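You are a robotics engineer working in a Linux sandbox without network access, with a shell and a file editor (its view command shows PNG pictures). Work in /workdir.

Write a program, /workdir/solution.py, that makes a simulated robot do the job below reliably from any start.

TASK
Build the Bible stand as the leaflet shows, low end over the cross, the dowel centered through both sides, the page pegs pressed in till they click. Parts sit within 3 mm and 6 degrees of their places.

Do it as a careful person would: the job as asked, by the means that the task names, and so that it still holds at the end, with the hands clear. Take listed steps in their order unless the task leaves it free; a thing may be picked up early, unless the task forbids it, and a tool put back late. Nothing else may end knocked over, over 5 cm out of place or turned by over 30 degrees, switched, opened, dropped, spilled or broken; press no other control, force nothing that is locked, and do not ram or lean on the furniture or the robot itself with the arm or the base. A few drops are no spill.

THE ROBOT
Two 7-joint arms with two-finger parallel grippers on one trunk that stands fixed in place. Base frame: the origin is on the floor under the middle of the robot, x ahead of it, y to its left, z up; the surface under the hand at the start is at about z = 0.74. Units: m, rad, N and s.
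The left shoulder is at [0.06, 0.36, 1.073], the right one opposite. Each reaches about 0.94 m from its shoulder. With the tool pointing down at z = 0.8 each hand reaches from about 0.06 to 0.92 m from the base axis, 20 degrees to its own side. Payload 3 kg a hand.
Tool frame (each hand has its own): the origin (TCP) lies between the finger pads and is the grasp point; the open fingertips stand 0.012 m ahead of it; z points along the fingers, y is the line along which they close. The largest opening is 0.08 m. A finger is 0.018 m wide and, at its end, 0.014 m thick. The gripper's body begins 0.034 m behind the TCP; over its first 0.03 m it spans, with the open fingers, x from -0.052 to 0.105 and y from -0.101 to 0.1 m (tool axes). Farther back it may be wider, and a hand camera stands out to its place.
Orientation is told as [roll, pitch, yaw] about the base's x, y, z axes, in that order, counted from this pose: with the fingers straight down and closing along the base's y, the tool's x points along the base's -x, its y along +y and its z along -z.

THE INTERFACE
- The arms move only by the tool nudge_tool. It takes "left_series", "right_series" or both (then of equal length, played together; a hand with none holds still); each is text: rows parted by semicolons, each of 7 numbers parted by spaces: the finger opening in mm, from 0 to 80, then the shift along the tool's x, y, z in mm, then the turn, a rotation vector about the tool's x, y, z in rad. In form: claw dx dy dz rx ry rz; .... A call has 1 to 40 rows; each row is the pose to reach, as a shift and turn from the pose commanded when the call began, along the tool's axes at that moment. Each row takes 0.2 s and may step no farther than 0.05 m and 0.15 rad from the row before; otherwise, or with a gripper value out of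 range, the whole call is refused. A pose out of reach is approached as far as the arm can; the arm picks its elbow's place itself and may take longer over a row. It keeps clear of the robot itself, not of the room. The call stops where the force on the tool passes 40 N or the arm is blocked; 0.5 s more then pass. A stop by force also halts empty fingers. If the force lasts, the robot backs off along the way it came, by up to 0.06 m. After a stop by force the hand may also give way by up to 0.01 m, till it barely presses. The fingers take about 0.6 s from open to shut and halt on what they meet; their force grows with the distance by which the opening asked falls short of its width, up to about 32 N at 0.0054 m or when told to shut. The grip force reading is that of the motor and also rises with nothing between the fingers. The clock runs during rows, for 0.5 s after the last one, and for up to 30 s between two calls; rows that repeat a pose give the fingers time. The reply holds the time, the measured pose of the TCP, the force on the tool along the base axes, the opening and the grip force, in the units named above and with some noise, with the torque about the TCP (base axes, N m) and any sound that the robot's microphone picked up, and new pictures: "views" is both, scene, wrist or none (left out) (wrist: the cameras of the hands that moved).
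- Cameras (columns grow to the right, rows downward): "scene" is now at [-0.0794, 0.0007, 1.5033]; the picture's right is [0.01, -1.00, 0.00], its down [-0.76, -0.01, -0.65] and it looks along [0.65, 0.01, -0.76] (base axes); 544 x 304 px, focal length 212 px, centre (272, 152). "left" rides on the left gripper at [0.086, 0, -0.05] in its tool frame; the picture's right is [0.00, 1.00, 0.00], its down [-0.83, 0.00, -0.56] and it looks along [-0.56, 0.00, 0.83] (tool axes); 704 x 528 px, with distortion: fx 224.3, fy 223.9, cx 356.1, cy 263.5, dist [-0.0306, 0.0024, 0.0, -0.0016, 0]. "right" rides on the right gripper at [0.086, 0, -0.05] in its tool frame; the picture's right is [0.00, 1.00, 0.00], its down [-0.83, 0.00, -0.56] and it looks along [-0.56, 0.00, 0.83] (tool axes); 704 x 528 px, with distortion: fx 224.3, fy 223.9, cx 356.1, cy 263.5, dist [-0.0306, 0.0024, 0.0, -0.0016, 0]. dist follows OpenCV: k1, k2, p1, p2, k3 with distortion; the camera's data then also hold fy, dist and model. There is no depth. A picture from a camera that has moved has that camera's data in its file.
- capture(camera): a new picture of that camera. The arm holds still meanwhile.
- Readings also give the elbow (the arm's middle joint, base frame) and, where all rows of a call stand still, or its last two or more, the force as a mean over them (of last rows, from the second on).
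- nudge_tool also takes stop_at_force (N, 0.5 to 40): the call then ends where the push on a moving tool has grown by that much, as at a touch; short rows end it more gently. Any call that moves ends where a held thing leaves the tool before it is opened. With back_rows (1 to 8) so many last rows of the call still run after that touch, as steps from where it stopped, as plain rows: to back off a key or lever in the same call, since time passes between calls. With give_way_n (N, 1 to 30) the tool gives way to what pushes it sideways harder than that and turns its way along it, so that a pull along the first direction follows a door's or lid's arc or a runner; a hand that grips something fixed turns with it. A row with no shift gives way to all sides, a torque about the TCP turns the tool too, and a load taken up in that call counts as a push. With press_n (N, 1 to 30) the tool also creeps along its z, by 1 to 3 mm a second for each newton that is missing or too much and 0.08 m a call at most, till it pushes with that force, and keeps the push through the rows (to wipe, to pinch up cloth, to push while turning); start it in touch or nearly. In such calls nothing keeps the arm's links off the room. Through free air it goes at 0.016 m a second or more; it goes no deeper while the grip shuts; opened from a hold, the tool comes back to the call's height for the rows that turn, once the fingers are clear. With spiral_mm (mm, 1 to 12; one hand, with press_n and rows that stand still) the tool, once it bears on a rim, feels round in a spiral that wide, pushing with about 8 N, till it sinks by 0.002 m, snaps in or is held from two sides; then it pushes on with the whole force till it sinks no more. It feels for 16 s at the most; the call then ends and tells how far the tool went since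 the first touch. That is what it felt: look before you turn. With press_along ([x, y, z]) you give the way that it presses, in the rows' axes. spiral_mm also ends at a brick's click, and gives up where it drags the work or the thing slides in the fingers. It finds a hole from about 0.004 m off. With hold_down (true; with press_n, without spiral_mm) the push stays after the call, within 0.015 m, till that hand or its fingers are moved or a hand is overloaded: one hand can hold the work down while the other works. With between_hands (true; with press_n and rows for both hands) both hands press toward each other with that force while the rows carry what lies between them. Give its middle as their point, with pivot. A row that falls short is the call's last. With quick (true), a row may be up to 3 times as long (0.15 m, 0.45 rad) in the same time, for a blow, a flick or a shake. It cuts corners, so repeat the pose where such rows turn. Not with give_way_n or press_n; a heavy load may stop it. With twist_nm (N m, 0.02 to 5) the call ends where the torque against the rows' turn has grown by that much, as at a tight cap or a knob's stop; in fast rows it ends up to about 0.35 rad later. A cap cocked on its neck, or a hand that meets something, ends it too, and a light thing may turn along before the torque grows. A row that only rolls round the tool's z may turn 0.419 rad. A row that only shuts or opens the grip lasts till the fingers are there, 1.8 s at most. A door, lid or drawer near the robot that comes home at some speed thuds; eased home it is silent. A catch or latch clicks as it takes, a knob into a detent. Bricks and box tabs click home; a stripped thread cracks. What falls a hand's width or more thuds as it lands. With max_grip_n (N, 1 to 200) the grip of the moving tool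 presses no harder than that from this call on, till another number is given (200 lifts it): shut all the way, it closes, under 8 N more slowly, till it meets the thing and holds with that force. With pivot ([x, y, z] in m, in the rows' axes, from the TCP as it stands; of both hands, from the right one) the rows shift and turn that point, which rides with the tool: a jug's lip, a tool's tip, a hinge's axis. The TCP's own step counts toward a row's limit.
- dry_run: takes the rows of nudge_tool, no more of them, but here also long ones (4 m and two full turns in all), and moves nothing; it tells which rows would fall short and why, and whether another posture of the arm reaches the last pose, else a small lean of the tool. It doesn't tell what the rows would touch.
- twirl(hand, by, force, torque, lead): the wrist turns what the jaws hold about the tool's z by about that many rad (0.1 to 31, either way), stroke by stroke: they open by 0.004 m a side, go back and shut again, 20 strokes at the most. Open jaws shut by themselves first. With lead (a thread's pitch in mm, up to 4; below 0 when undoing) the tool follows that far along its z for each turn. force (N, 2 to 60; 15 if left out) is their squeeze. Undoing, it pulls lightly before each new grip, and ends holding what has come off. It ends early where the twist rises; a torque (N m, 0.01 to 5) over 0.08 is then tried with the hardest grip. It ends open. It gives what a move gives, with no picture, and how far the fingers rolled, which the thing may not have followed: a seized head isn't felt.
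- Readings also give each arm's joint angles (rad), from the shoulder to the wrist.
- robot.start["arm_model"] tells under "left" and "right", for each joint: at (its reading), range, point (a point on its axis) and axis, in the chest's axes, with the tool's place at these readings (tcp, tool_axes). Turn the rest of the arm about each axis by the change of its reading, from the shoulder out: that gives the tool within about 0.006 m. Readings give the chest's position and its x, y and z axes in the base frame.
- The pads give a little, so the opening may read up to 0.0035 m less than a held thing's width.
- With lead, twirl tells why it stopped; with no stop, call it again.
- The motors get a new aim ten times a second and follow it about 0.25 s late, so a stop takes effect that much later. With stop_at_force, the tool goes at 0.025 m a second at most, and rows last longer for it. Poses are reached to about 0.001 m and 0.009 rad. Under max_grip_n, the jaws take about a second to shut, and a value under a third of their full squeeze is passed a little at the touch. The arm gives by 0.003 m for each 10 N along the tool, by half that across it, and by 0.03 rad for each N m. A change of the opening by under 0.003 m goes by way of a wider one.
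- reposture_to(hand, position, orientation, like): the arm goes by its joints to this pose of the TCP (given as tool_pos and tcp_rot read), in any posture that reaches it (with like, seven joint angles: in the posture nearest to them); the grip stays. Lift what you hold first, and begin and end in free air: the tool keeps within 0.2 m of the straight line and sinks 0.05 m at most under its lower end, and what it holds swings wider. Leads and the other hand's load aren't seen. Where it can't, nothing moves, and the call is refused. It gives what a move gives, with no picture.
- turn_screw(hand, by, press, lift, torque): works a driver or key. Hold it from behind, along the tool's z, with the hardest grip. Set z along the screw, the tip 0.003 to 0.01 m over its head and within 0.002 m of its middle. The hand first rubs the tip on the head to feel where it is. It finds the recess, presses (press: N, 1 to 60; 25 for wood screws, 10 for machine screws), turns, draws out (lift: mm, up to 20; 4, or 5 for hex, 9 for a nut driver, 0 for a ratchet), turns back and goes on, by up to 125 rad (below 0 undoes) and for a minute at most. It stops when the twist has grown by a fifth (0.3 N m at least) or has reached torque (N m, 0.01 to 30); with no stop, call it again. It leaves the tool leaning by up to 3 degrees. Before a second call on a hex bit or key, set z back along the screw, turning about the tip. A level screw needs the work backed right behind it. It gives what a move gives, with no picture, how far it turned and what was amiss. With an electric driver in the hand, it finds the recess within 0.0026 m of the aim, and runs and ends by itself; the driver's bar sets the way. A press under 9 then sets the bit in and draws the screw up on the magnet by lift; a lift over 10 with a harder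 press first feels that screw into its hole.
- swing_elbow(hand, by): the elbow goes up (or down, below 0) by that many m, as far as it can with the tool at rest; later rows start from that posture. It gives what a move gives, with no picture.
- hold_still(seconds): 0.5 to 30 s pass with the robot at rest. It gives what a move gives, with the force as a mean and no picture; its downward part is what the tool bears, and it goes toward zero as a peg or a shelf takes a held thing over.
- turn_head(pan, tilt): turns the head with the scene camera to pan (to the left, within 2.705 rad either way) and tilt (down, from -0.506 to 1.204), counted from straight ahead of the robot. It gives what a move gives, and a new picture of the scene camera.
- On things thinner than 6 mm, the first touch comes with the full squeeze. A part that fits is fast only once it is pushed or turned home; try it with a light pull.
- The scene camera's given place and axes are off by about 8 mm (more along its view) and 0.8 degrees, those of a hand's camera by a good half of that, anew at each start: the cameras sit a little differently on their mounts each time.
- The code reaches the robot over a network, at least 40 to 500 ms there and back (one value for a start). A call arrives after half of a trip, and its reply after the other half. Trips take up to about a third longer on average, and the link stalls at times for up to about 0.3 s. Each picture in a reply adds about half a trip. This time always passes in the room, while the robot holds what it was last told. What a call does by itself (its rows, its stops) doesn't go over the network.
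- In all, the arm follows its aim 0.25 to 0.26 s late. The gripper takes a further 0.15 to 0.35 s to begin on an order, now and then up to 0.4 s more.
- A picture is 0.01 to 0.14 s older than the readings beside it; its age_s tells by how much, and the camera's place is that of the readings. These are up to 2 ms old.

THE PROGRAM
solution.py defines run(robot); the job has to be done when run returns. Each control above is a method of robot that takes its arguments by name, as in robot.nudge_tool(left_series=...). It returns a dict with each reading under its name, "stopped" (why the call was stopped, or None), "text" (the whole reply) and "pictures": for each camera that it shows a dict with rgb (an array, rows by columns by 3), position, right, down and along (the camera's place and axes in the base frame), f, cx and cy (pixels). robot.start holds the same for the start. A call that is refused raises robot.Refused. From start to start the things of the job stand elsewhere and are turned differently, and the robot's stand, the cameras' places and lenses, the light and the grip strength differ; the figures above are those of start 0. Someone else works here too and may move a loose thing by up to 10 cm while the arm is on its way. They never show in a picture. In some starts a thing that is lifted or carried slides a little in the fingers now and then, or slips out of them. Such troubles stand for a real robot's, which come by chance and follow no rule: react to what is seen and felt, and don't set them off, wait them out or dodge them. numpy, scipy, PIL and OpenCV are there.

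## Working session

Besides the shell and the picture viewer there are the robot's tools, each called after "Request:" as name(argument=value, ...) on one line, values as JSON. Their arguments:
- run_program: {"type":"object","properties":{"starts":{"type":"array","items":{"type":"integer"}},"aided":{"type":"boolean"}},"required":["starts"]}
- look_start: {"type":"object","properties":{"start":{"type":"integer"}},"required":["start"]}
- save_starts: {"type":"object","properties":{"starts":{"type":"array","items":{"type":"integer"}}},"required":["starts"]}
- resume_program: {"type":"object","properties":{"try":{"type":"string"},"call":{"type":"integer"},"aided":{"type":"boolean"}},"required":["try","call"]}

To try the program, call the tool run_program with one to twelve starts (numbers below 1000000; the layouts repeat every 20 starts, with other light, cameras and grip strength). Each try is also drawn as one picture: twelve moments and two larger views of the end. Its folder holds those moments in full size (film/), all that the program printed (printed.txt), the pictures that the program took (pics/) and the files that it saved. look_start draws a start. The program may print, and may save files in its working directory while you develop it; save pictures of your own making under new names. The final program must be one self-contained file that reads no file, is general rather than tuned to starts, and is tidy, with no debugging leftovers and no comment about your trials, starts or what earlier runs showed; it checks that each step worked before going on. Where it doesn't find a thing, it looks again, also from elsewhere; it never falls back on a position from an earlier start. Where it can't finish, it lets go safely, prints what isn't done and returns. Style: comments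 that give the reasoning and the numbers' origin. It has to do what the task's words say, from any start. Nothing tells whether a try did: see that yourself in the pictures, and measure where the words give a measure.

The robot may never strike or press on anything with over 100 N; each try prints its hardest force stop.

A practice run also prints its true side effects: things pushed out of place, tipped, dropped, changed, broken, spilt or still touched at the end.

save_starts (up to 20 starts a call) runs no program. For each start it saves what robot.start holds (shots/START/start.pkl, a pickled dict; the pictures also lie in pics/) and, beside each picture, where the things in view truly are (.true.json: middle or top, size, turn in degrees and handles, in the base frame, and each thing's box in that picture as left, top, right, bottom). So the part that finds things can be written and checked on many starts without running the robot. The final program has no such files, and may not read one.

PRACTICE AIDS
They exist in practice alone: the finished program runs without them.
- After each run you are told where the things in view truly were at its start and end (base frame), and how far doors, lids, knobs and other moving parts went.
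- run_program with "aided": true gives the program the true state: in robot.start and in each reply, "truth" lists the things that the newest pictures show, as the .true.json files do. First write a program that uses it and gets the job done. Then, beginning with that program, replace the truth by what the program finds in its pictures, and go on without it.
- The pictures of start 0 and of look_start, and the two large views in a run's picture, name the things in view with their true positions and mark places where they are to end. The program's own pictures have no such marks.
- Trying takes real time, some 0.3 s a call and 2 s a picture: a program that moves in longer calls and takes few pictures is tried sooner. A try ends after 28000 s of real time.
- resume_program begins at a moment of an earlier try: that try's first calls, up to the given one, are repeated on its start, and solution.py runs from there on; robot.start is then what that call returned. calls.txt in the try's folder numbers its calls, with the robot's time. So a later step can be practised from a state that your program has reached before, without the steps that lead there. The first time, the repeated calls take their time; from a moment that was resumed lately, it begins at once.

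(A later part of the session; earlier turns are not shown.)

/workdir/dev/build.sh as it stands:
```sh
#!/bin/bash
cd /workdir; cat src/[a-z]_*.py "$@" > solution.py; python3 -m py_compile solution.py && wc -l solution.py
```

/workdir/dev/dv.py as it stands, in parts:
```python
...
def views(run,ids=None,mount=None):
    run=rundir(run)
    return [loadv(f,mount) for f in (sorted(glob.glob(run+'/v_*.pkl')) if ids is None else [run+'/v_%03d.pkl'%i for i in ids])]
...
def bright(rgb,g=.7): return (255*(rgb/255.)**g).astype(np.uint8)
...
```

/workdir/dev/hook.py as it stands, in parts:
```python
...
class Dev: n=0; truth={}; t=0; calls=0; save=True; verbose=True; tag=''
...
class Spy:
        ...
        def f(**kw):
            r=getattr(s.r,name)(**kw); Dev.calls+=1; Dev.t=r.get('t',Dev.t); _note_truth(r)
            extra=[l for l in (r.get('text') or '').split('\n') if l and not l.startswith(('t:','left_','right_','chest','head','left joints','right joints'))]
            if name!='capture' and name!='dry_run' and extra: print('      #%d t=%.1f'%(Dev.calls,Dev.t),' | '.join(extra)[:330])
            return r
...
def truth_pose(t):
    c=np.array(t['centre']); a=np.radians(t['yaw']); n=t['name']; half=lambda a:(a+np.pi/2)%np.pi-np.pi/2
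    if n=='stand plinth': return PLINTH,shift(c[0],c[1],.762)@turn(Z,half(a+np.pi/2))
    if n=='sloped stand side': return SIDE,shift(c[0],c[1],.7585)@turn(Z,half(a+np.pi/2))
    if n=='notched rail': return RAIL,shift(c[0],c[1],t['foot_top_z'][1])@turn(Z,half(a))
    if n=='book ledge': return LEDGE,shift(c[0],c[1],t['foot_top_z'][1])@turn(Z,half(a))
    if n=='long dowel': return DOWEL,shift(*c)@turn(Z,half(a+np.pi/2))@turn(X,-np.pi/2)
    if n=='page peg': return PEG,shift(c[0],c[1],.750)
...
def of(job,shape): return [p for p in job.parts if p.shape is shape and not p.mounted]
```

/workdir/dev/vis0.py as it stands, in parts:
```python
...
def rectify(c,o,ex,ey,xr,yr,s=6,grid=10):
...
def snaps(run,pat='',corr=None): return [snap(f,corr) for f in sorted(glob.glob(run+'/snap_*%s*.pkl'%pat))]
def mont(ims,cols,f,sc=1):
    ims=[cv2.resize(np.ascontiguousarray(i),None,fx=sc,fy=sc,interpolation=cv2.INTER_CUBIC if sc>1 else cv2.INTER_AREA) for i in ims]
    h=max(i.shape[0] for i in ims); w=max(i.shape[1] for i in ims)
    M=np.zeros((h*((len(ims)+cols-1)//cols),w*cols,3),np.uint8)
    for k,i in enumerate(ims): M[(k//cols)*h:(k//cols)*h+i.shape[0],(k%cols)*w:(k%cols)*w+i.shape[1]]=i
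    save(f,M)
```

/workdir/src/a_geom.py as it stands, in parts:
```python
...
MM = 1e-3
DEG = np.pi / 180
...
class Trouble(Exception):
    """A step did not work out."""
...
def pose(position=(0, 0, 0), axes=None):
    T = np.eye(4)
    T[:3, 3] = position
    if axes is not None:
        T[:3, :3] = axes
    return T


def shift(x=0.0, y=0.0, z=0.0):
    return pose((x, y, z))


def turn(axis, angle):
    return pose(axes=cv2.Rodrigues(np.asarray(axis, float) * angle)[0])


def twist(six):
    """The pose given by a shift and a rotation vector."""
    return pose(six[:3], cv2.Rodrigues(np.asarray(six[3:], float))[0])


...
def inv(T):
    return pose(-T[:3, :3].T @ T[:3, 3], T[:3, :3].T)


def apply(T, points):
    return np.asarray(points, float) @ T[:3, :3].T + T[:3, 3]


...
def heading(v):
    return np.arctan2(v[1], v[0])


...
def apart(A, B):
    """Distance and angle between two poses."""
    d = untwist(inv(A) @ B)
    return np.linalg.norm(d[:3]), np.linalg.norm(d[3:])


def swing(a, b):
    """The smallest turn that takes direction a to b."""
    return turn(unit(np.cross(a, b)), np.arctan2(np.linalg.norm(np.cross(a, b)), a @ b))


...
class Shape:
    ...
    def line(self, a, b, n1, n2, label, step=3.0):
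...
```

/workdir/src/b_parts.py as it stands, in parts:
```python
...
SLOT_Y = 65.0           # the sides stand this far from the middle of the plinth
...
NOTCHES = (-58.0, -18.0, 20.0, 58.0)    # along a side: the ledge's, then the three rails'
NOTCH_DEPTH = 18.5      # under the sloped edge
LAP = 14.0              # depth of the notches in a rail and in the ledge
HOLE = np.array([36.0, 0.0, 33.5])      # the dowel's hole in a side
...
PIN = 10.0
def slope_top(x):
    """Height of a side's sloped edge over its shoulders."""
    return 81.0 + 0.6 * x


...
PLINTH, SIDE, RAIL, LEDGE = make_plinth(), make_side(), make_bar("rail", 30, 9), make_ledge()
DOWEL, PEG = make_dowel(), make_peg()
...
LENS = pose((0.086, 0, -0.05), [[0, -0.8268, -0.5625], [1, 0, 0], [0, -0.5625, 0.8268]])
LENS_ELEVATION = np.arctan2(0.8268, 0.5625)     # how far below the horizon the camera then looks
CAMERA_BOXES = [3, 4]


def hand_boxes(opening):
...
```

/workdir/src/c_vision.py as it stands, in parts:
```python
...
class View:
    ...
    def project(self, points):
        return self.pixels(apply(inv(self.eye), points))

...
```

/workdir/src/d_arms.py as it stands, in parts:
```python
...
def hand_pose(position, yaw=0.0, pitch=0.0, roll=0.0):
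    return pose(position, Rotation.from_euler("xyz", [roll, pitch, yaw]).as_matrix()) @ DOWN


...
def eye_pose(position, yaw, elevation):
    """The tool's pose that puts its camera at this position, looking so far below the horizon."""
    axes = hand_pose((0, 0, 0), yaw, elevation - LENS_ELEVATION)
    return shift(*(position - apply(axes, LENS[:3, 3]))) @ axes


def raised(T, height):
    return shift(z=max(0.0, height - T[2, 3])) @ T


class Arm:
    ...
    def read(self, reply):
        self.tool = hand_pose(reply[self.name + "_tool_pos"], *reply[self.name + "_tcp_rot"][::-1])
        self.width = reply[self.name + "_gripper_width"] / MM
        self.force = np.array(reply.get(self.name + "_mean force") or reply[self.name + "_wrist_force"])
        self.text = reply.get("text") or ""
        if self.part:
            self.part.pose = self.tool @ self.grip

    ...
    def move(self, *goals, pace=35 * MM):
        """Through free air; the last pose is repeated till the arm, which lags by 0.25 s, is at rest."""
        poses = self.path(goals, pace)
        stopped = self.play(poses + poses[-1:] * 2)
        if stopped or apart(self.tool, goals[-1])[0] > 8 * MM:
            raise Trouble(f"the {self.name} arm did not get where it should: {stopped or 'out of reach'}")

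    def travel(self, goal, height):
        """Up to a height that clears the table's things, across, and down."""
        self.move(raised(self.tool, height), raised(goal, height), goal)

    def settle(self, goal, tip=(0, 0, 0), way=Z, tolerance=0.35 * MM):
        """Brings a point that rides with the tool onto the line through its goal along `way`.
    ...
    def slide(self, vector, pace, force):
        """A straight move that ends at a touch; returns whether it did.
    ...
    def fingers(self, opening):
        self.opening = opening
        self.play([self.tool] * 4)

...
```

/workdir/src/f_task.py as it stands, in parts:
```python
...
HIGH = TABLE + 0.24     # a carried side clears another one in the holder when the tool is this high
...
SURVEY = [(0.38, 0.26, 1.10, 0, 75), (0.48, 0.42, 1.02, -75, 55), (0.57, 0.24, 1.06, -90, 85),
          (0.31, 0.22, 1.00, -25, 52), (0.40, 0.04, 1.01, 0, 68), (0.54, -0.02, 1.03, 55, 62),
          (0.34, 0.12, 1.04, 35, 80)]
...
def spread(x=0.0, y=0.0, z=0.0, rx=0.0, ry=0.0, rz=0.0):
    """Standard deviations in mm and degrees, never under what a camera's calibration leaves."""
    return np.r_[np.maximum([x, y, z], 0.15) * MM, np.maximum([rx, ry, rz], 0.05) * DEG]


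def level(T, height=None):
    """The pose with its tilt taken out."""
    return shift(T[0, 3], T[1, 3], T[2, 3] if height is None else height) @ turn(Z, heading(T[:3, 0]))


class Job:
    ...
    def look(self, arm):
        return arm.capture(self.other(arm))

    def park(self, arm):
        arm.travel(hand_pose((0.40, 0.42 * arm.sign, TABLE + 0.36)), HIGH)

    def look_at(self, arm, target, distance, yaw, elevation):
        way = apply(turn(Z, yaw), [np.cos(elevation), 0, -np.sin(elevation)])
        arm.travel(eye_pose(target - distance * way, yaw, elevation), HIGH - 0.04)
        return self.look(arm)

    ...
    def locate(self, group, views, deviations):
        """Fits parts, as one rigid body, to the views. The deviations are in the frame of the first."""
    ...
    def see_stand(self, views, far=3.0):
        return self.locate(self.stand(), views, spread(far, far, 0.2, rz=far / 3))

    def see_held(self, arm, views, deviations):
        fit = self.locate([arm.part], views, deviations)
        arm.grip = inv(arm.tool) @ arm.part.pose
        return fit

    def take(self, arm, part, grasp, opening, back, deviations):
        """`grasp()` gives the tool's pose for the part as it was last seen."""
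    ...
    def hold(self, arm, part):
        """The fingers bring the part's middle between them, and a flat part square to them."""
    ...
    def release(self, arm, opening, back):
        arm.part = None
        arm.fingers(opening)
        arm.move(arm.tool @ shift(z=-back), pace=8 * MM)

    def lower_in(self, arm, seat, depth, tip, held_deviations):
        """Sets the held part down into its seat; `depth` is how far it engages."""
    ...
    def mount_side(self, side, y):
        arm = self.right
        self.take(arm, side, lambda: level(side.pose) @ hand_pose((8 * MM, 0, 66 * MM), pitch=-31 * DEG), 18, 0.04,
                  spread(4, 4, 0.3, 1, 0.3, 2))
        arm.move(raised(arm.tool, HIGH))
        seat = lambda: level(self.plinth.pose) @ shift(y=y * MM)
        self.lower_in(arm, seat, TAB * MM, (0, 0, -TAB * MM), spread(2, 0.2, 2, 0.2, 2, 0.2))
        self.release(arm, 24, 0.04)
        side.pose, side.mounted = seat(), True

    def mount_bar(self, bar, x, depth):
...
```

View /workdir/dev/a.png

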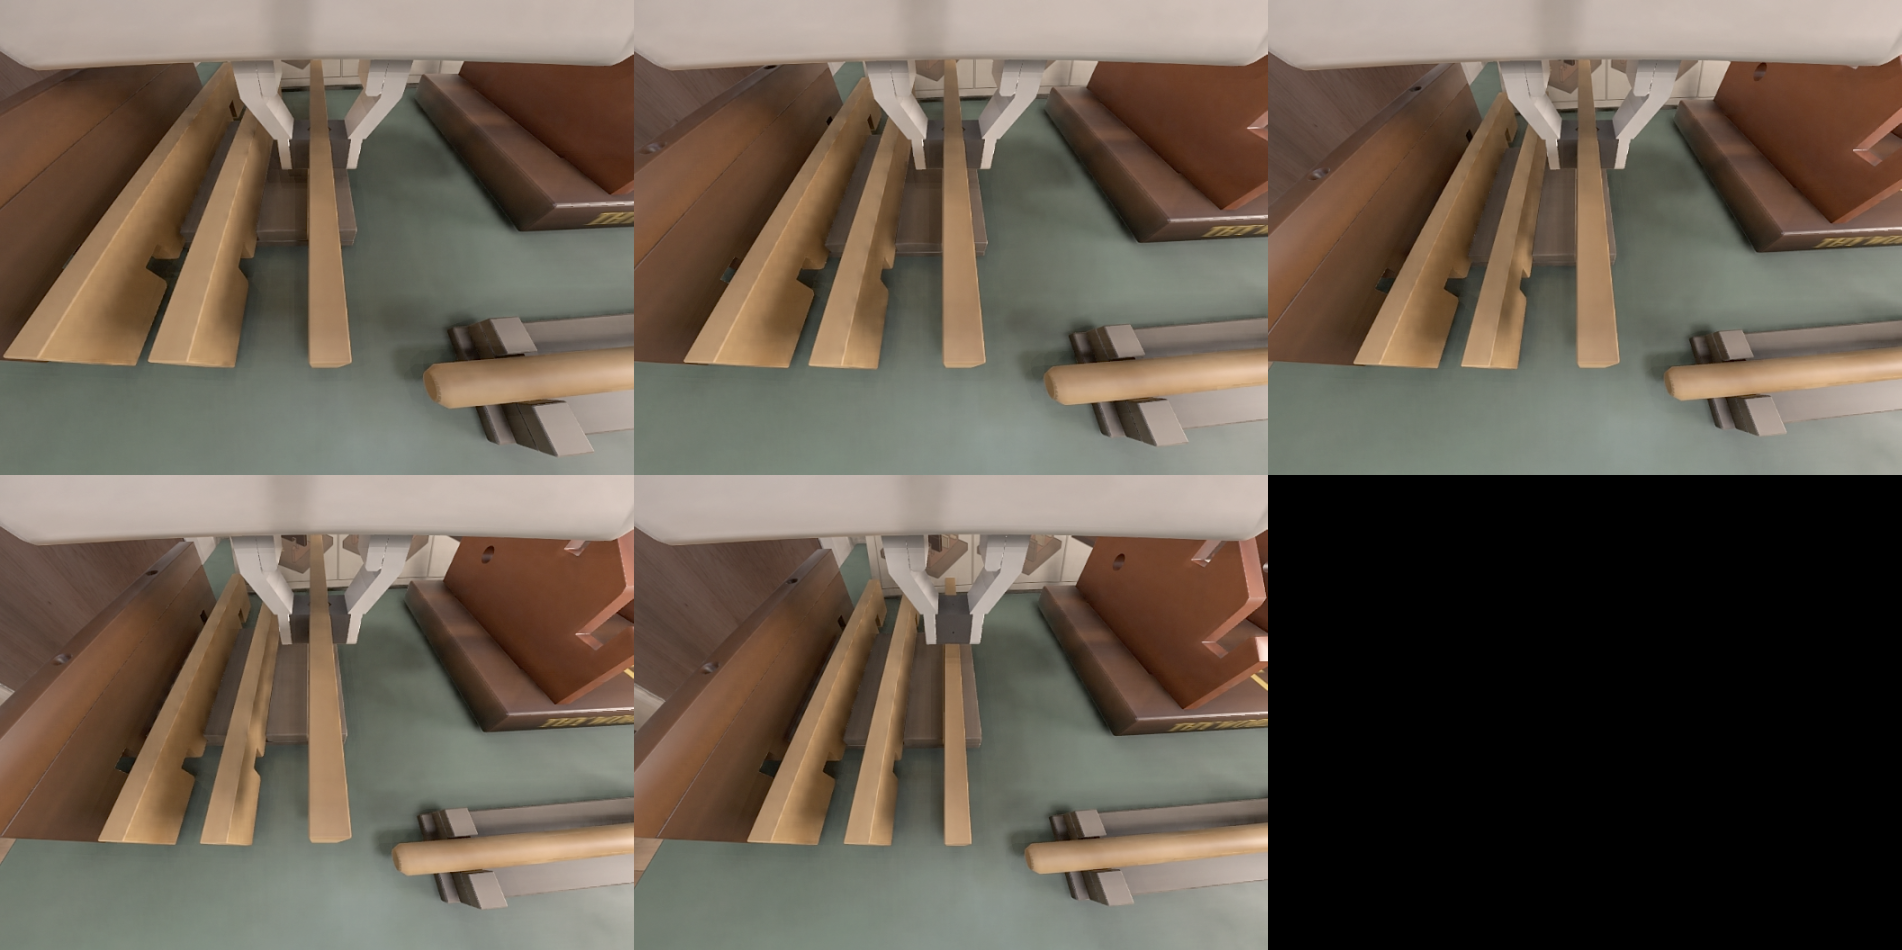

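```bash
cd /workdir && cat > dev/t6.py <<'EOF'
from dv import *
import vis0
c=np.array([3.4,-4.3,-5.9,-0.6,-1.3,7.3])*1e-3
S=vis0.snaps('runs/003_start0','dowel',{'left':c})[0]
a=vis0.rectify(S,[.4974,.0744,.757],[0,-1,0],[1,0,0],(-110,200),(-40,40),s=4)
b=cv2.resize(bright(S.rgb)[::-1,::-1][150:480],None,fx=1.8,fy=1.8,interpolation=cv2.INTER_CUBIC)
V=views(7,[1])[0]; d=cv2.resize(bright(V.rgb,.5)[::-1,::-1][120:220,100:600],None,fx=2.5,fy=2.5,interpolation=cv2.INTER_CUBIC)
mont([a,b,d],1,'dev/a.png')
EOF
python3 dev/t6.py
```

```text
Traceback (most recent call last):
  File "/workdir/dev/t6.py", line 4, in <module>
    S=vis0.snaps('runs/003_start0','dowel',{'left':c})[0]
      ~~~~~~~~~~^^^^^^^^^^^^^^^^^^^^^^^^^^^^^^^^^^^^^^
  File "/workdir/dev/vis0.py", line 76, in snaps
    def snaps(run,pat='',corr=None): return [snap(f,corr) for f in sorted(glob.glob(run+'/snap_*%s*.pkl'%pat))]
                                             ~~~~^^^^^^^^
  File "/workdir/dev/vis0.py", line 75, in snap
    c=Cam(d,d['rgb'],None if corr is None else corr[h]); c.hand=h; c.state=r.get('state'); c.truth=r.get('truth'); return c
                                               ~~~~^^^
KeyError: 'right'
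```

View /workdir/dev/a.png

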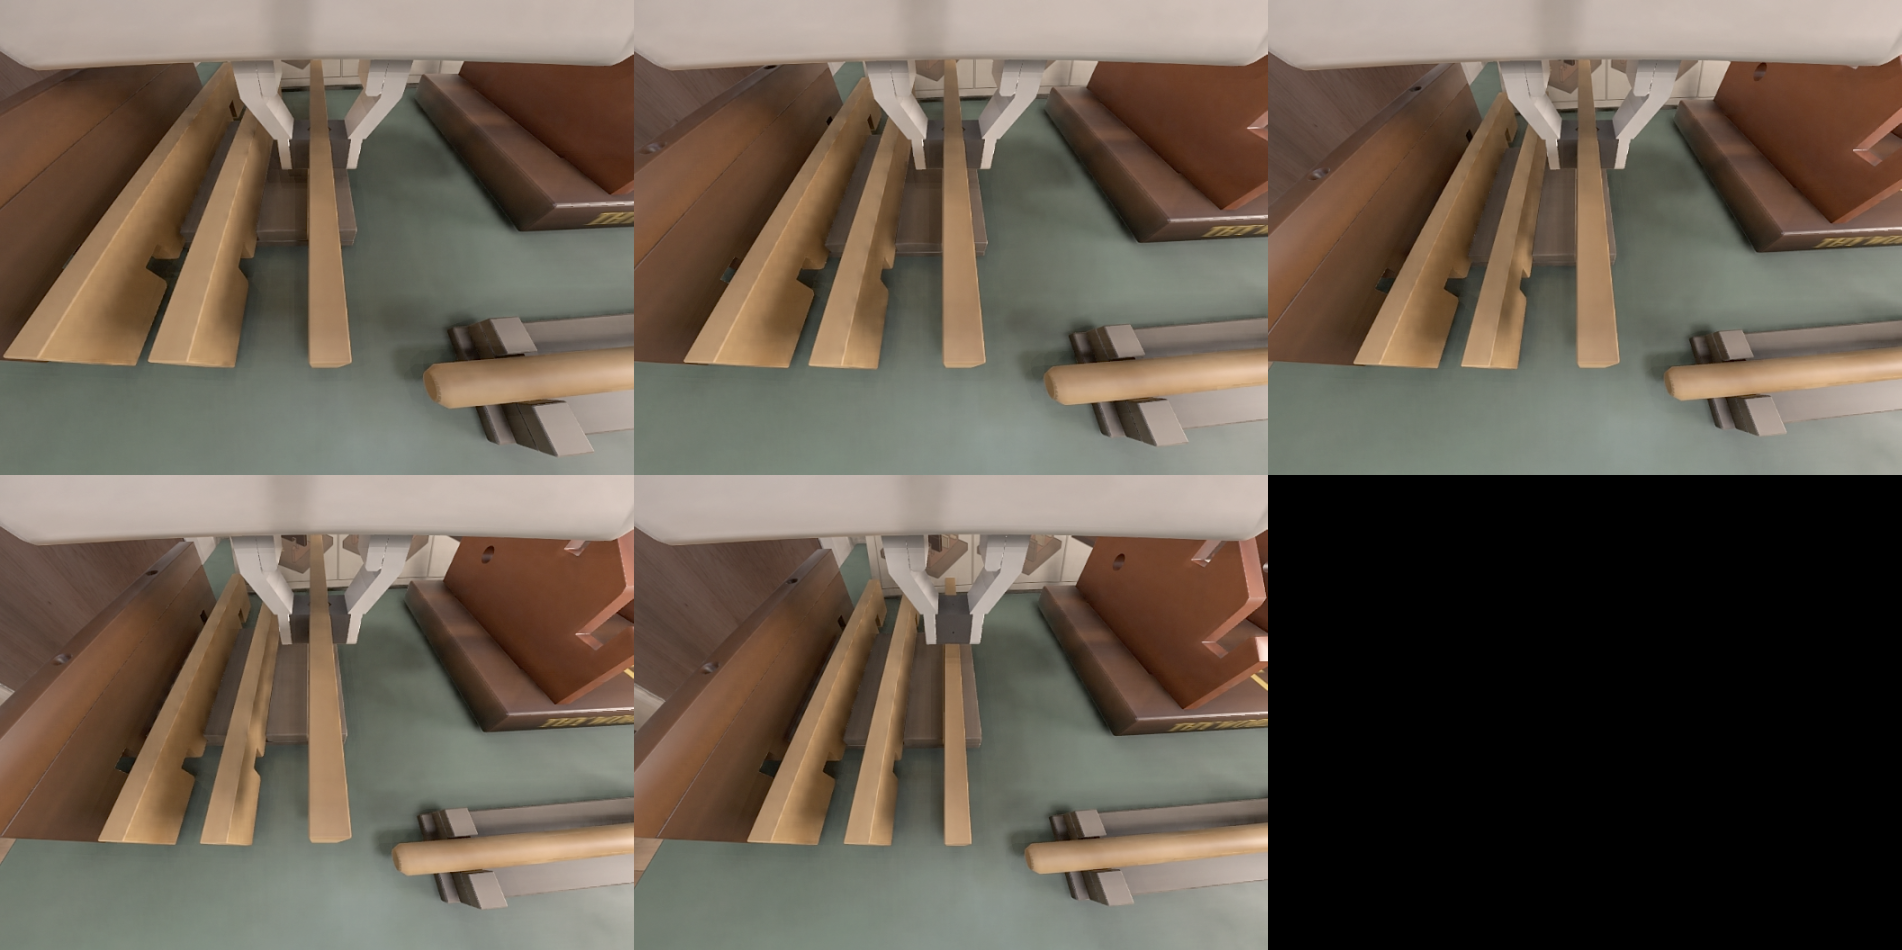

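```bash
cd /workdir && sed -i "s/{'left':c}/{'left':c,'right':np.array([0.6,-1.1,-6.7,-9.2,0.6,0.0])*1e-3}/" dev/t6.py && python3 dev/t6.py && echo ok
```

```text
ok
```

View /workdir/dev/a.png

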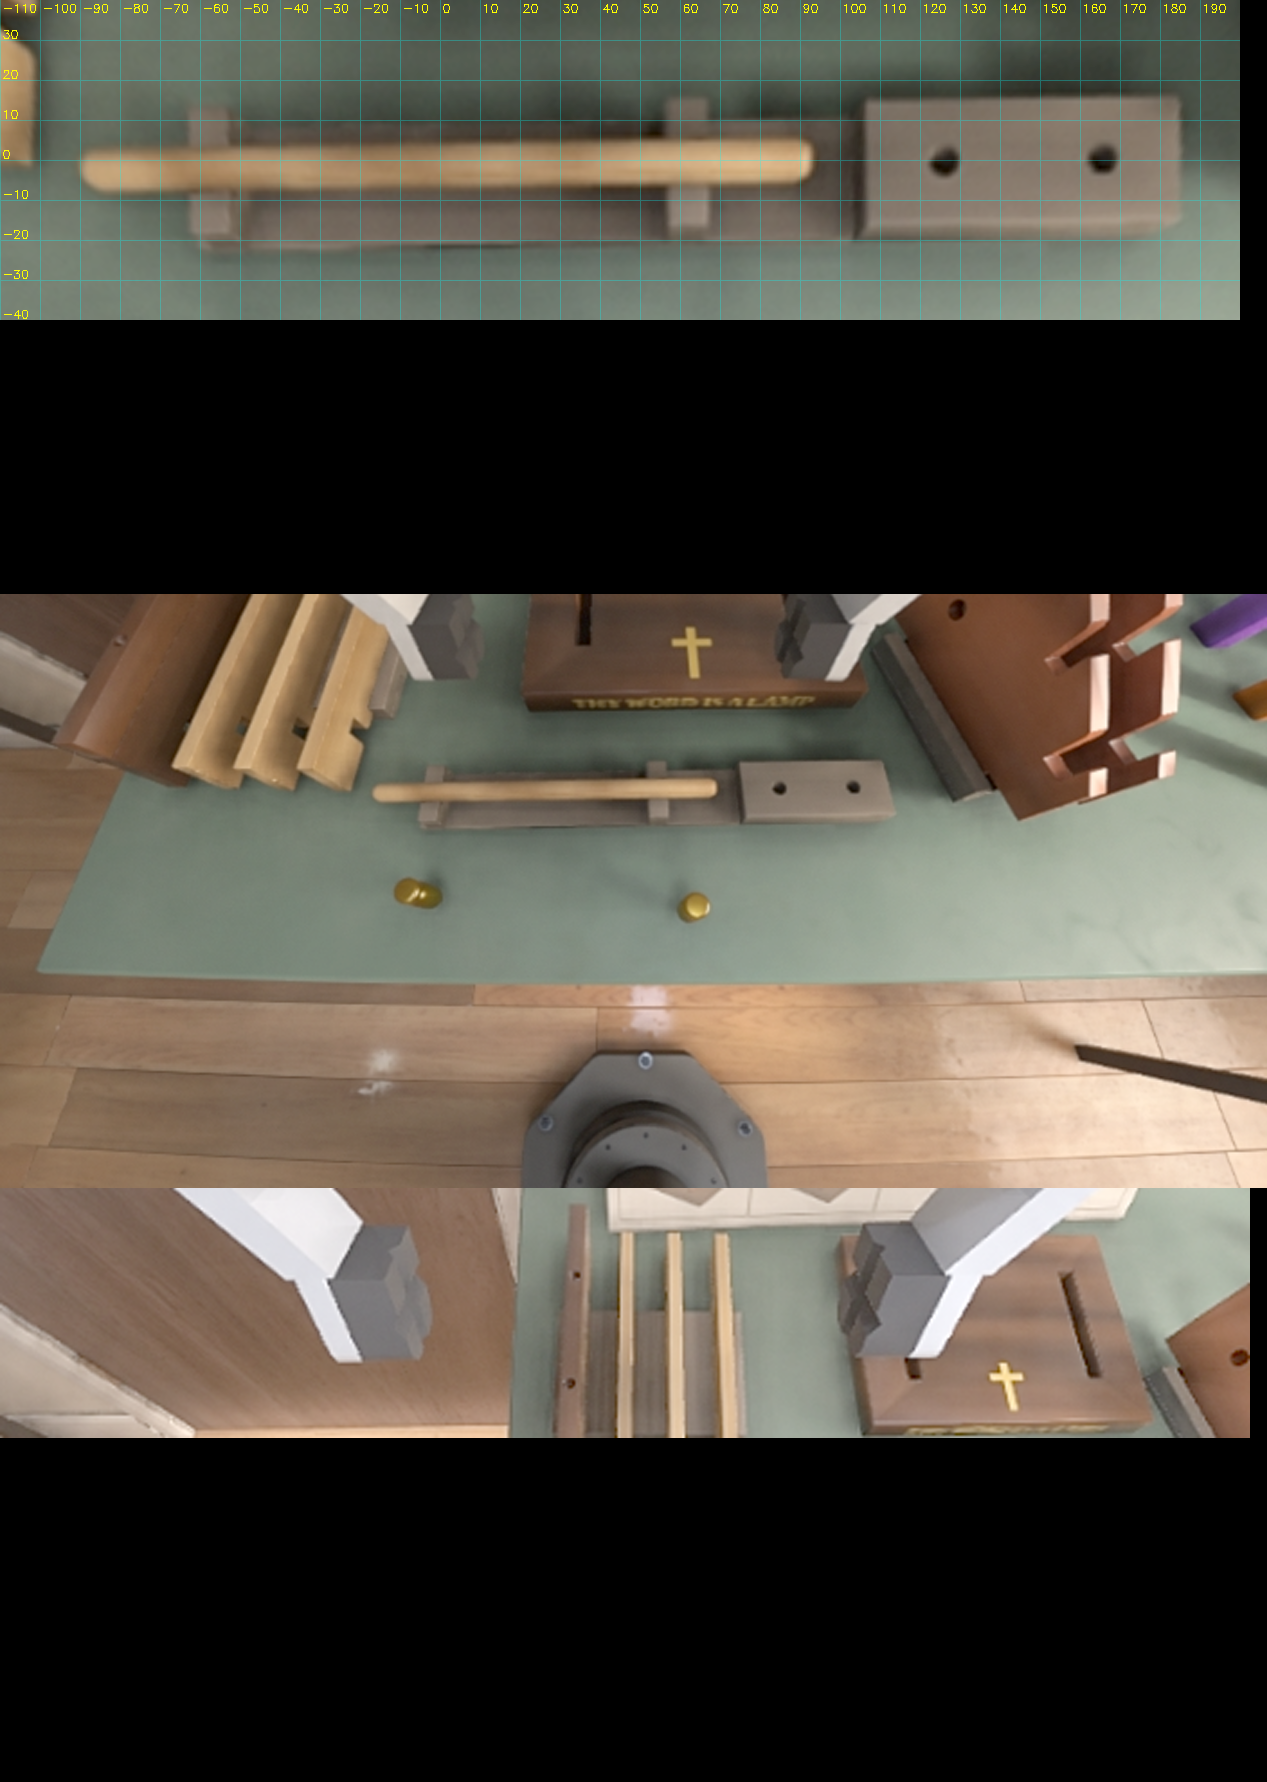

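```bash
cd /workdir && cat > dev/t6.py <<'EOF'
from dv import *
def rect(v,T,xr,yr,s=12,grid=5,g=.5):
    xs=np.arange(xr[0]*s,xr[1]*s)/s; ys=np.arange(yr[1]*s,yr[0]*s,-1)/s
    P=apply(T,np.stack(np.broadcast_arrays(xs[None,:],ys[:,None],0),-1)*MM)
    im=bright(cv2.remap(v.rgb,v.project(P).astype(np.float32),None,cv2.INTER_CUBIC),g); ov=im.copy()
    for x in range(int(np.ceil(xr[0]/grid))*grid,int(xr[1]),grid):
        X_=int((x-xr[0])*s); cv2.line(ov,(X_,0),(X_,im.shape[0]),(0,255,255),1); [cv2.putText(k,str(x),(X_+2,12),0,0.4,(255,0,0),1) for k in (im,ov)]
    for y in range(int(np.ceil(yr[0]/grid))*grid,int(yr[1]),grid):
        Y_=int((yr[1]-y)*s); cv2.line(ov,(0,Y_),(im.shape[1],Y_),(0,255,255),1); [cv2.putText(k,str(y),(2,Y_-2),0,0.4,(255,0,0),1) for k in (im,ov)]
    return cv2.addWeighted(im,.75,ov,.25,0)
if __name__=='__main__':
    ims=[]
    for run,i in ((7,1),(7,9),(7,16),(8,7)):
        v=views(run,[i],{'left':twist(np.array([3.4,-4.3,-5.9,-0.6,-1.3,7.3])*1e-3),'right':twist(np.array([0.6,-1.1,-6.7,-9.2,0.6,0.0])*1e-3)})[0]; T=v.nominal@inv(LENS)@pose((.009,0,0),np.c_[Y,-Z,-X])
        ims.append(rect(v,T,(-65,65),(-18,22),s=10))
    mont(ims,1,'dev/a.png')
EOF
python3 dev/t6.py; sed -n '/^def rect/,/addWeighted/p' dev/t6.py >> dev/dv.py
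```

```text
(no output)
```

View /workdir/dev/a.png

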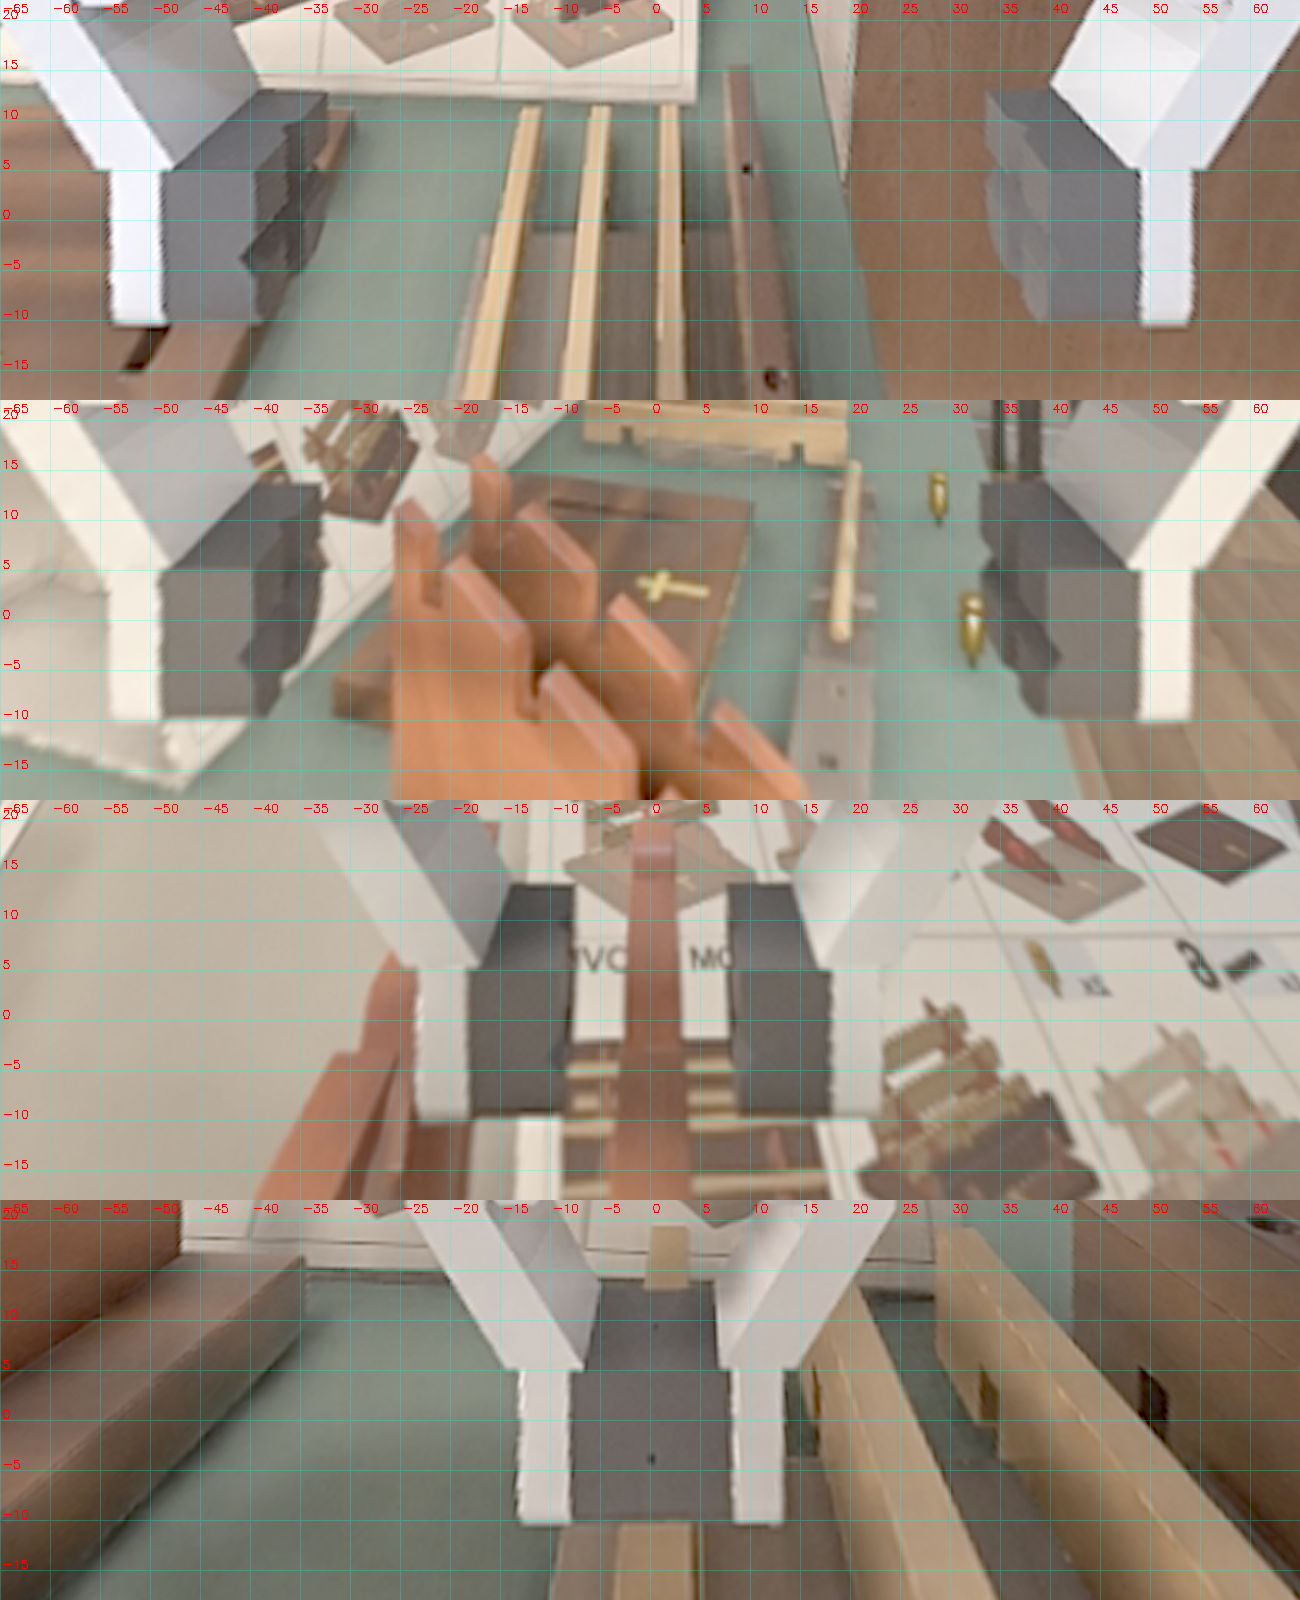

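```bash
cd /workdir && cat >> src/f_task.py <<'EOF'

    def mount_dowel(self, dowel):
        arm, watcher = self.right, self.left

        def grasp(reach, tilt):
            axis = dowel.pose[:3, 2]
            pitch = -np.arcsin(axis[2]) - tilt
            return hand_pose(apply(dowel.pose, -reach * MM * Z), heading(axis), pitch) @ shift(z=-GROOVE)

        def seat(y):
            return level(self.plinth.pose) @ shift(*(HOLE + y * Y) * MM) @ turn(X, -90 * DEG)

        def tool(y):
            """The dowel may roll, so only its axis is laid on the holes'."""
            axis, goal = apply(arm.grip, Z) - arm.grip[:3, 3], seat(y)
            axes = hand_pose((0, 0, 0), heading(goal[:3, 2]), -np.arctan2(axis[2], -axis[0]))
            axes = swing(apply(axes, axis), goal[:3, 2]) @ axes
            return shift(*goal[:3, 3] - apply(axes, arm.grip[:3, 3])) @ axes

        def see(far):
            views = [self.look(watcher), self.look(arm)]
            self.see_stand(views, far)
            self.see_held(arm, views, spread(far, far, far, far, far))

        def thread(y):
            """Into the side at y."""
            start = y - 4.5 - 90
            for attempt in range(4):
                arm.slide(tool(start - 5)[:3, 3] - arm.tool[:3, 3], 3 * MM, 2)
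                see(1.0)
                arm.settle(tool(start - 2), apply(arm.grip, 90 * MM * Z), seat(0)[:3, 2])
                touched = arm.slide(seat(0)[:3, 2] * 9 * MM, 1 * MM, 1.5)
                see(1.0)
                self.note("threaded", arm, lambda: seat(start))
                if not touched:
                    return
            raise Trouble("does not go in")

        self.take(arm, dowel, lambda: grasp(78, 0), 24, 0.03, spread(3, 3, 3, 2, 2))
        arm.travel(tool(-SLOT_Y - 110), HIGH - 0.04)
        self.look_at(watcher, apply(self.plinth.pose, np.array([36, -30, 33]) * MM), 0.33, heading(self.plinth.pose[:3, 0]) - 8 * DEG, 28 * DEG)
        see(3.0)
        thread(-SLOT_Y)
        for y in (-125, -95, -SLOT_Y):
            arm.slide(tool(y)[:3, 3] - arm.tool[:3, 3], 2 * MM, 2)
            see(1.0)
            self.note("on", arm, lambda: seat(y))
        arm.part = None
        arm.fingers(22)
        self.locate([dowel], [self.look(watcher), self.look(arm)], spread(1, 1, 1, 3, 3))
        arm.move(grasp(82, 27 * DEG))
        arm.settle(grasp(82, 27 * DEG), GROOVE * Z, way=dowel.pose[:3, 2])
        arm.fingers(0)
        self.hold(arm, dowel)
        see(1.0)
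        thread(SLOT_Y)
        arm.part = None
        arm.fingers(22)
        way = seat(0)[:3, 2]
        pusher = lambda y: hand_pose(apply(seat(y), -90 * MM * Z), heading(way), -29 * DEG) @ shift(9 * MM, 0, -11.5 * MM)
        arm.move(pusher(-32))
        arm.fingers(0)
        views = [self.look(watcher), self.look(arm)]
        self.see_stand(views, 1)
        self.locate([dowel], views, spread(1, 1, 2, 1, 1))
        arm.settle(pusher(-28), way=way)
        arm.slide(pusher(0)[:3, 3] - arm.tool[:3, 3], 1.5 * MM, 4)
        arm.move(pusher(-15))
        arm.opening = 60
        arm.move(shift(z=0.06) @ hand_pose(arm.tool[:3, 3], heading(way)))
        dowel.pose = seat(0)
        self.locate([dowel], [self.look(watcher), self.look(arm)], spread(1, 1, 3, 1, 1))
        print("dowel at", apply(inv(self.plinth.pose), dowel.pose[:3, 3]) * 1e3)
        dowel.mounted = True
        self.park(arm)

    def mount_peg(self, arm, peg, y):
        self.take(arm, peg, lambda: hand_pose(apply(peg.pose, 17 * MM * Z)), 30, 0.035, spread(3, 3, 0.3))
        top = slope_top(NOTCHES[0]) - NOTCH_DEPTH - LAP + LEDGE.height
        peg.pose = level(peg.pose)
        seat = lambda: level(self.plinth.pose) @ shift(NOTCHES[0] * MM, y * MM, top * MM)
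        self.lower_in(arm, seat, PIN * MM, (0, 0, -PIN * MM), spread(1, 0.5, 1, 0.5, 3))
        for force in (6, 12, 18, 24):
            arm.slide(-3 * MM * Z - force * 0.3 * MM * Z, 0.5 * MM, force)
            self.note("pressed", arm, seat)
            self.look(arm)
        self.release(arm, 30, 0.04)
        peg.pose, peg.mounted = seat(), True
EOF
python3 - <<'EOF'
p='/workdir/src/b_parts.py'; s=open(p).read()
s=s.replace('''CAMERA_BOXES = [3, 4]
''','''CAMERA_BOXES = [3, 4]
GROOVE = 4 * MM         # a shallow groove crosses the pads this far ahead of the TCP
''')
open(p,'w').write(s)
p='/workdir/src/f_task.py'; s=open(p).read()
s=s.replace("spread(2, 0.2, 2, 0.2, 2, 0.2)","spread(2, 1, 2, 0.5, 2, 0.5)")
open(p,'w').write(s)
EOF
cat > dev/x1.py <<'EOF'
Job.find_all=truth_find_all
CAL0={'left':[3.4,-4.3,-5.9,-0.6,-1.3,7.3],'right':[0.6,-1.1,-6.7,-9.2,0.6,0.0]}
def quick_begin(job):
    views=[]
    for a in (job.left,job.right): job.park(a)
    for a in (job.left,job.right):
        a.mount=twist(np.array(CAL0[a.name])*1e-3)
        for x,y,z,yaw,e in SURVEY[:1]+SURVEY[4:5]:
            a.move(eye_pose(np.array([x,y*a.sign,z]),yaw*a.sign*DEG,e*DEG)); views.append(job.look(a))
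        job.park(a)
    job.find_all(views)
def retry(job,arm,part,f):
    for k in range(3):
        p0=part.pose.copy()
        try: return f()
        except Trouble as e:
            print('TROUBLE',e)
            if 'slipped' not in str(e): raise
            arm.opening=60; arm.move(raised(arm.tool,HIGH)); job.look(arm); print([t for t in Dev.last_truth if part.shape.name in t['name']])
            c=[truth_pose(t)[1] for t in Dev.last_truth if truth_pose(t) and truth_pose(t)[0] is part.shape]
            part.pose=min(c,key=lambda T:apart(T,part.pose)[0])
def run(robot):
    job=Dev.job=Job(Spy(robot))
    try:
        quick_begin(job)
        for side,y in zip(sorted(of(job,SIDE),key=lambda p:-p.pose[1,3]),(65,-65)):
            print('== side',y); retry(job,job.right,side,lambda:job.mount_side(side,y))
        print('== dowel'); d=of(job,DOWEL)[0]; retry(job,job.right,d,lambda:job.mount_dowel(d))
        for bar,x in zip(sorted(of(job,RAIL),key=lambda p:p.pose[1,3]),NOTCHES[1:]):
            print('== rail',x); retry(job,job.left,bar,lambda:job.mount_bar(bar,x,5))
        print('== ledge'); l=of(job,LEDGE)[0]; retry(job,job.left,l,lambda:job.mount_bar(l,NOTCHES[0],4))
        for peg,y in zip(of(job,PEG),(40,-40)):
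            print('== peg',y); retry(job,job.left,peg,lambda:job.mount_peg(job.left,peg,y))
        job.park(job.left)
    except Exception: traceback.print_exc(file=__import__('sys').stdout)
EOF
dev/build.sh dev/hook.py dev/x1.py
```

```text
984 solution.py
```

Request:
run_program(starts=[0], aided=true)

```text
start 0: the program ran to its end; ended at 115 s after 62 calls; force stops 0; side effects: bs rest is still touched; picture: runs/009_start0/film.png
truly, at the start (base frame, m): stand plinth middle [0.636, -0.007, 0.751], turned -89.0 degrees; sloped stand side middle [0.553, -0.158, 0.815], turned -76.0 degrees; sloped stand side middle [0.562, -0.195, 0.815], turned -76.0 degrees; notched rail middle [0.602, 0.19, 0.76], turned -1.0 degrees; notched rail middle [0.603, 0.224, 0.76], turned -1.0 degrees; notched rail middle [0.603, 0.258, 0.76], turned -1.0 degrees; book ledge middle [0.604, 0.292, 0.772], turned -1.0 degrees; long dowel middle [0.497, 0.074, 0.757], turned -89.0 degrees; page peg middle [0.437, 0.0, 0.757], turned -53.0 degrees; page peg middle [0.442, 0.129, 0.757], turned 55.0 degrees; side holder middle [0.558, -0.177, 0.748], turned 14.0 degrees; orange highlighter barrel middle [0.565, -0.383, 0.783], turned -78.0 degrees; green highlighter barrel middle [0.507, -0.383, 0.783], turned -99.0 degrees; rail holder middle [0.603, 0.241, 0.746], turned -1.0 degrees; purple highlighter barrel middle [0.623, -0.383, 0.783], turned -84.0 degrees; blue highlighter barrel middle [0.681, -0.383, 0.783], turned -87.0 degrees
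truly, at the end (base frame, m): stand plinth middle [0.636, -0.007, 0.751], turned -89.0 degrees; sloped stand side middle [0.634, 0.057, 0.818], turned -89.0 degrees; sloped stand side middle [0.637, -0.072, 0.818], turned -89.0 degrees; notched rail middle [0.602, 0.19, 0.76], turned -1.0 degrees; notched rail middle [0.603, 0.224, 0.76], turned -1.0 degrees; notched rail middle [0.603, 0.258, 0.76], turned -1.0 degrees; book ledge middle [0.604, 0.292, 0.772], turned -1.0 degrees; long dowel middle [0.498, 0.075, 0.757], turned -89.0 degrees; page peg middle [0.437, 0.0, 0.757], turned -53.0 degrees; page peg middle [0.442, 0.129, 0.757], turned 55.0 degrees; dowel rest middle [0.498, 0.017, 0.748], turned -89.0 degrees; side holder middle [0.558, -0.177, 0.748], turned 14.0 degrees; rail holder middle [0.603, 0.241, 0.746], turned -1.0 degrees; bible stand leaflet middle [0.84, 0.063, 0.873], turned -88.0 degrees; green highlighter barrel middle [0.507, -0.383, 0.783], turned -99.0 degrees; orange highlighter barrel middle [0.565, -0.383, 0.783], turned -78.0 degrees
truly, parts that move: light switch rocker turns from -7 (shut) to 7 (open) degrees: 7 at the start, 7 to 7 on the way, 7 at the end
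33 824.41] [0.36 0.45 0.88]
  locate #50 plinth+1 v[12] sup 0.64 n 438 x [-0.05  0.07  0.17] [0.04 0.05 0.01] sd [0.08 0.06 0.05] at [636.37  -6.66 761.08] [0.1  0.17 0.91]
  locate #50 side+0 v[12] sup 0.61 n 138 x [ 0.17  0.09 -0.4 ] [-0.05 -0.55  0.01] sd [0.09 0.14 0.1 ] at [636.5  -71.13 781.45] [-0.13 -0.5   0.86]
    settle #52 calls=2 miss [ 0.23 -0.32 -0.28] [ 1.87 -2.74 -1.16]
    slide #53 asked [-0.   -0.   -6.75] went [ 0.   0.1 -7.9] stop False F [ 0.08 -0.13 -0.54] w 9.1
      #54 t=98.8 stopped in row 9 (right hand): the force on the tool changed by as much as was asked; the commanded pose now lies on the row's line, as far along as the tool got
    slide #54 asked [ -0.    -0.   -11.35] went [-0.1 -0.4 -7.4] stop True F [-0.3 -0.6 -0.4] w 9.1
  NOTE #54 seated part in seat frame [ 0.62 -0.7  -0.15] [-0.22 -0.62 -0.06] F [-0.3 -0.6 -0.4]
    fingers #55 24 w 24.0 F [-0.09 -0.03  0.02]
== dowel
  locate #58 dowel+0 v[13] sup 0.71 n 136 x [-0.51  2.88  3.02] [ 1.   -0.02  0.  ] sd [0.12 1.78 1.36] at [497.37  77.42 752.38] [-88.78   0.     0.87]
  locate #60 dowel+0 v[13, 14] sup 0.69 n 271 x [0.23 0.12 0.1 ] [-0.01  0.02  0.  ] sd [0.07 0.73 0.59] at [497.59  77.53 752.26] [-88.79   0.     0.85]
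    settle #61 calls=1 miss [ 0.45  0.26 -0.01] [-2.95  4.14  2.57]
      #62 t=115.3 stopped in row 9 (right hand): the force on the tool changed by as much as was asked; the commanded pose now lies on the row's line, as far along as the tool got
    slide #62 asked [ -0.46   0.37 -29.99] went [  0.    0.5 -27. ] stop True F [-0.5 -0.8 -0.1] w 24.0
TROUBLE touched something
Traceback (most recent call last):
  File "solution.py", line 977, in run
    print('== dowel'); d=of(job,DOWEL)[0]; retry(job,job.right,d,lambda:job.mount_dowel(d))
                                           ~~~~~^^^^^^^^^^^^^^^^^^^^^^^^^^^^^^^^^^^^^^^^^^^
  File "solution.py", line 964, in retry
    try: return f()
                ~^^
  File "solution.py", line 977, in <lambda>
    print('== dowel'); d=of(job,DOWEL)[0]; retry(job,job.right,d,lambda:job.mount_dowel(d))
                                                                        ~~~~~~~~~~~~~~~^^^
  File "solution.py", line 833, in mount_dowel
    self.take(arm, dowel, lambda: grasp(78, 0), 24, 0.03, spread(3, 3, 3, 2, 2))
    ~~~~~~~~~^^^^^^^^^^^^^^^^^^^^^^^^^^^^^^^^^^^^^^^^^^^^^^^^^^^^^^^^^^^^^^^^^^^
  File "solution.py", line 715, in take
    raise Trouble("touched something")
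<run_path>.Trouble: touched something
```

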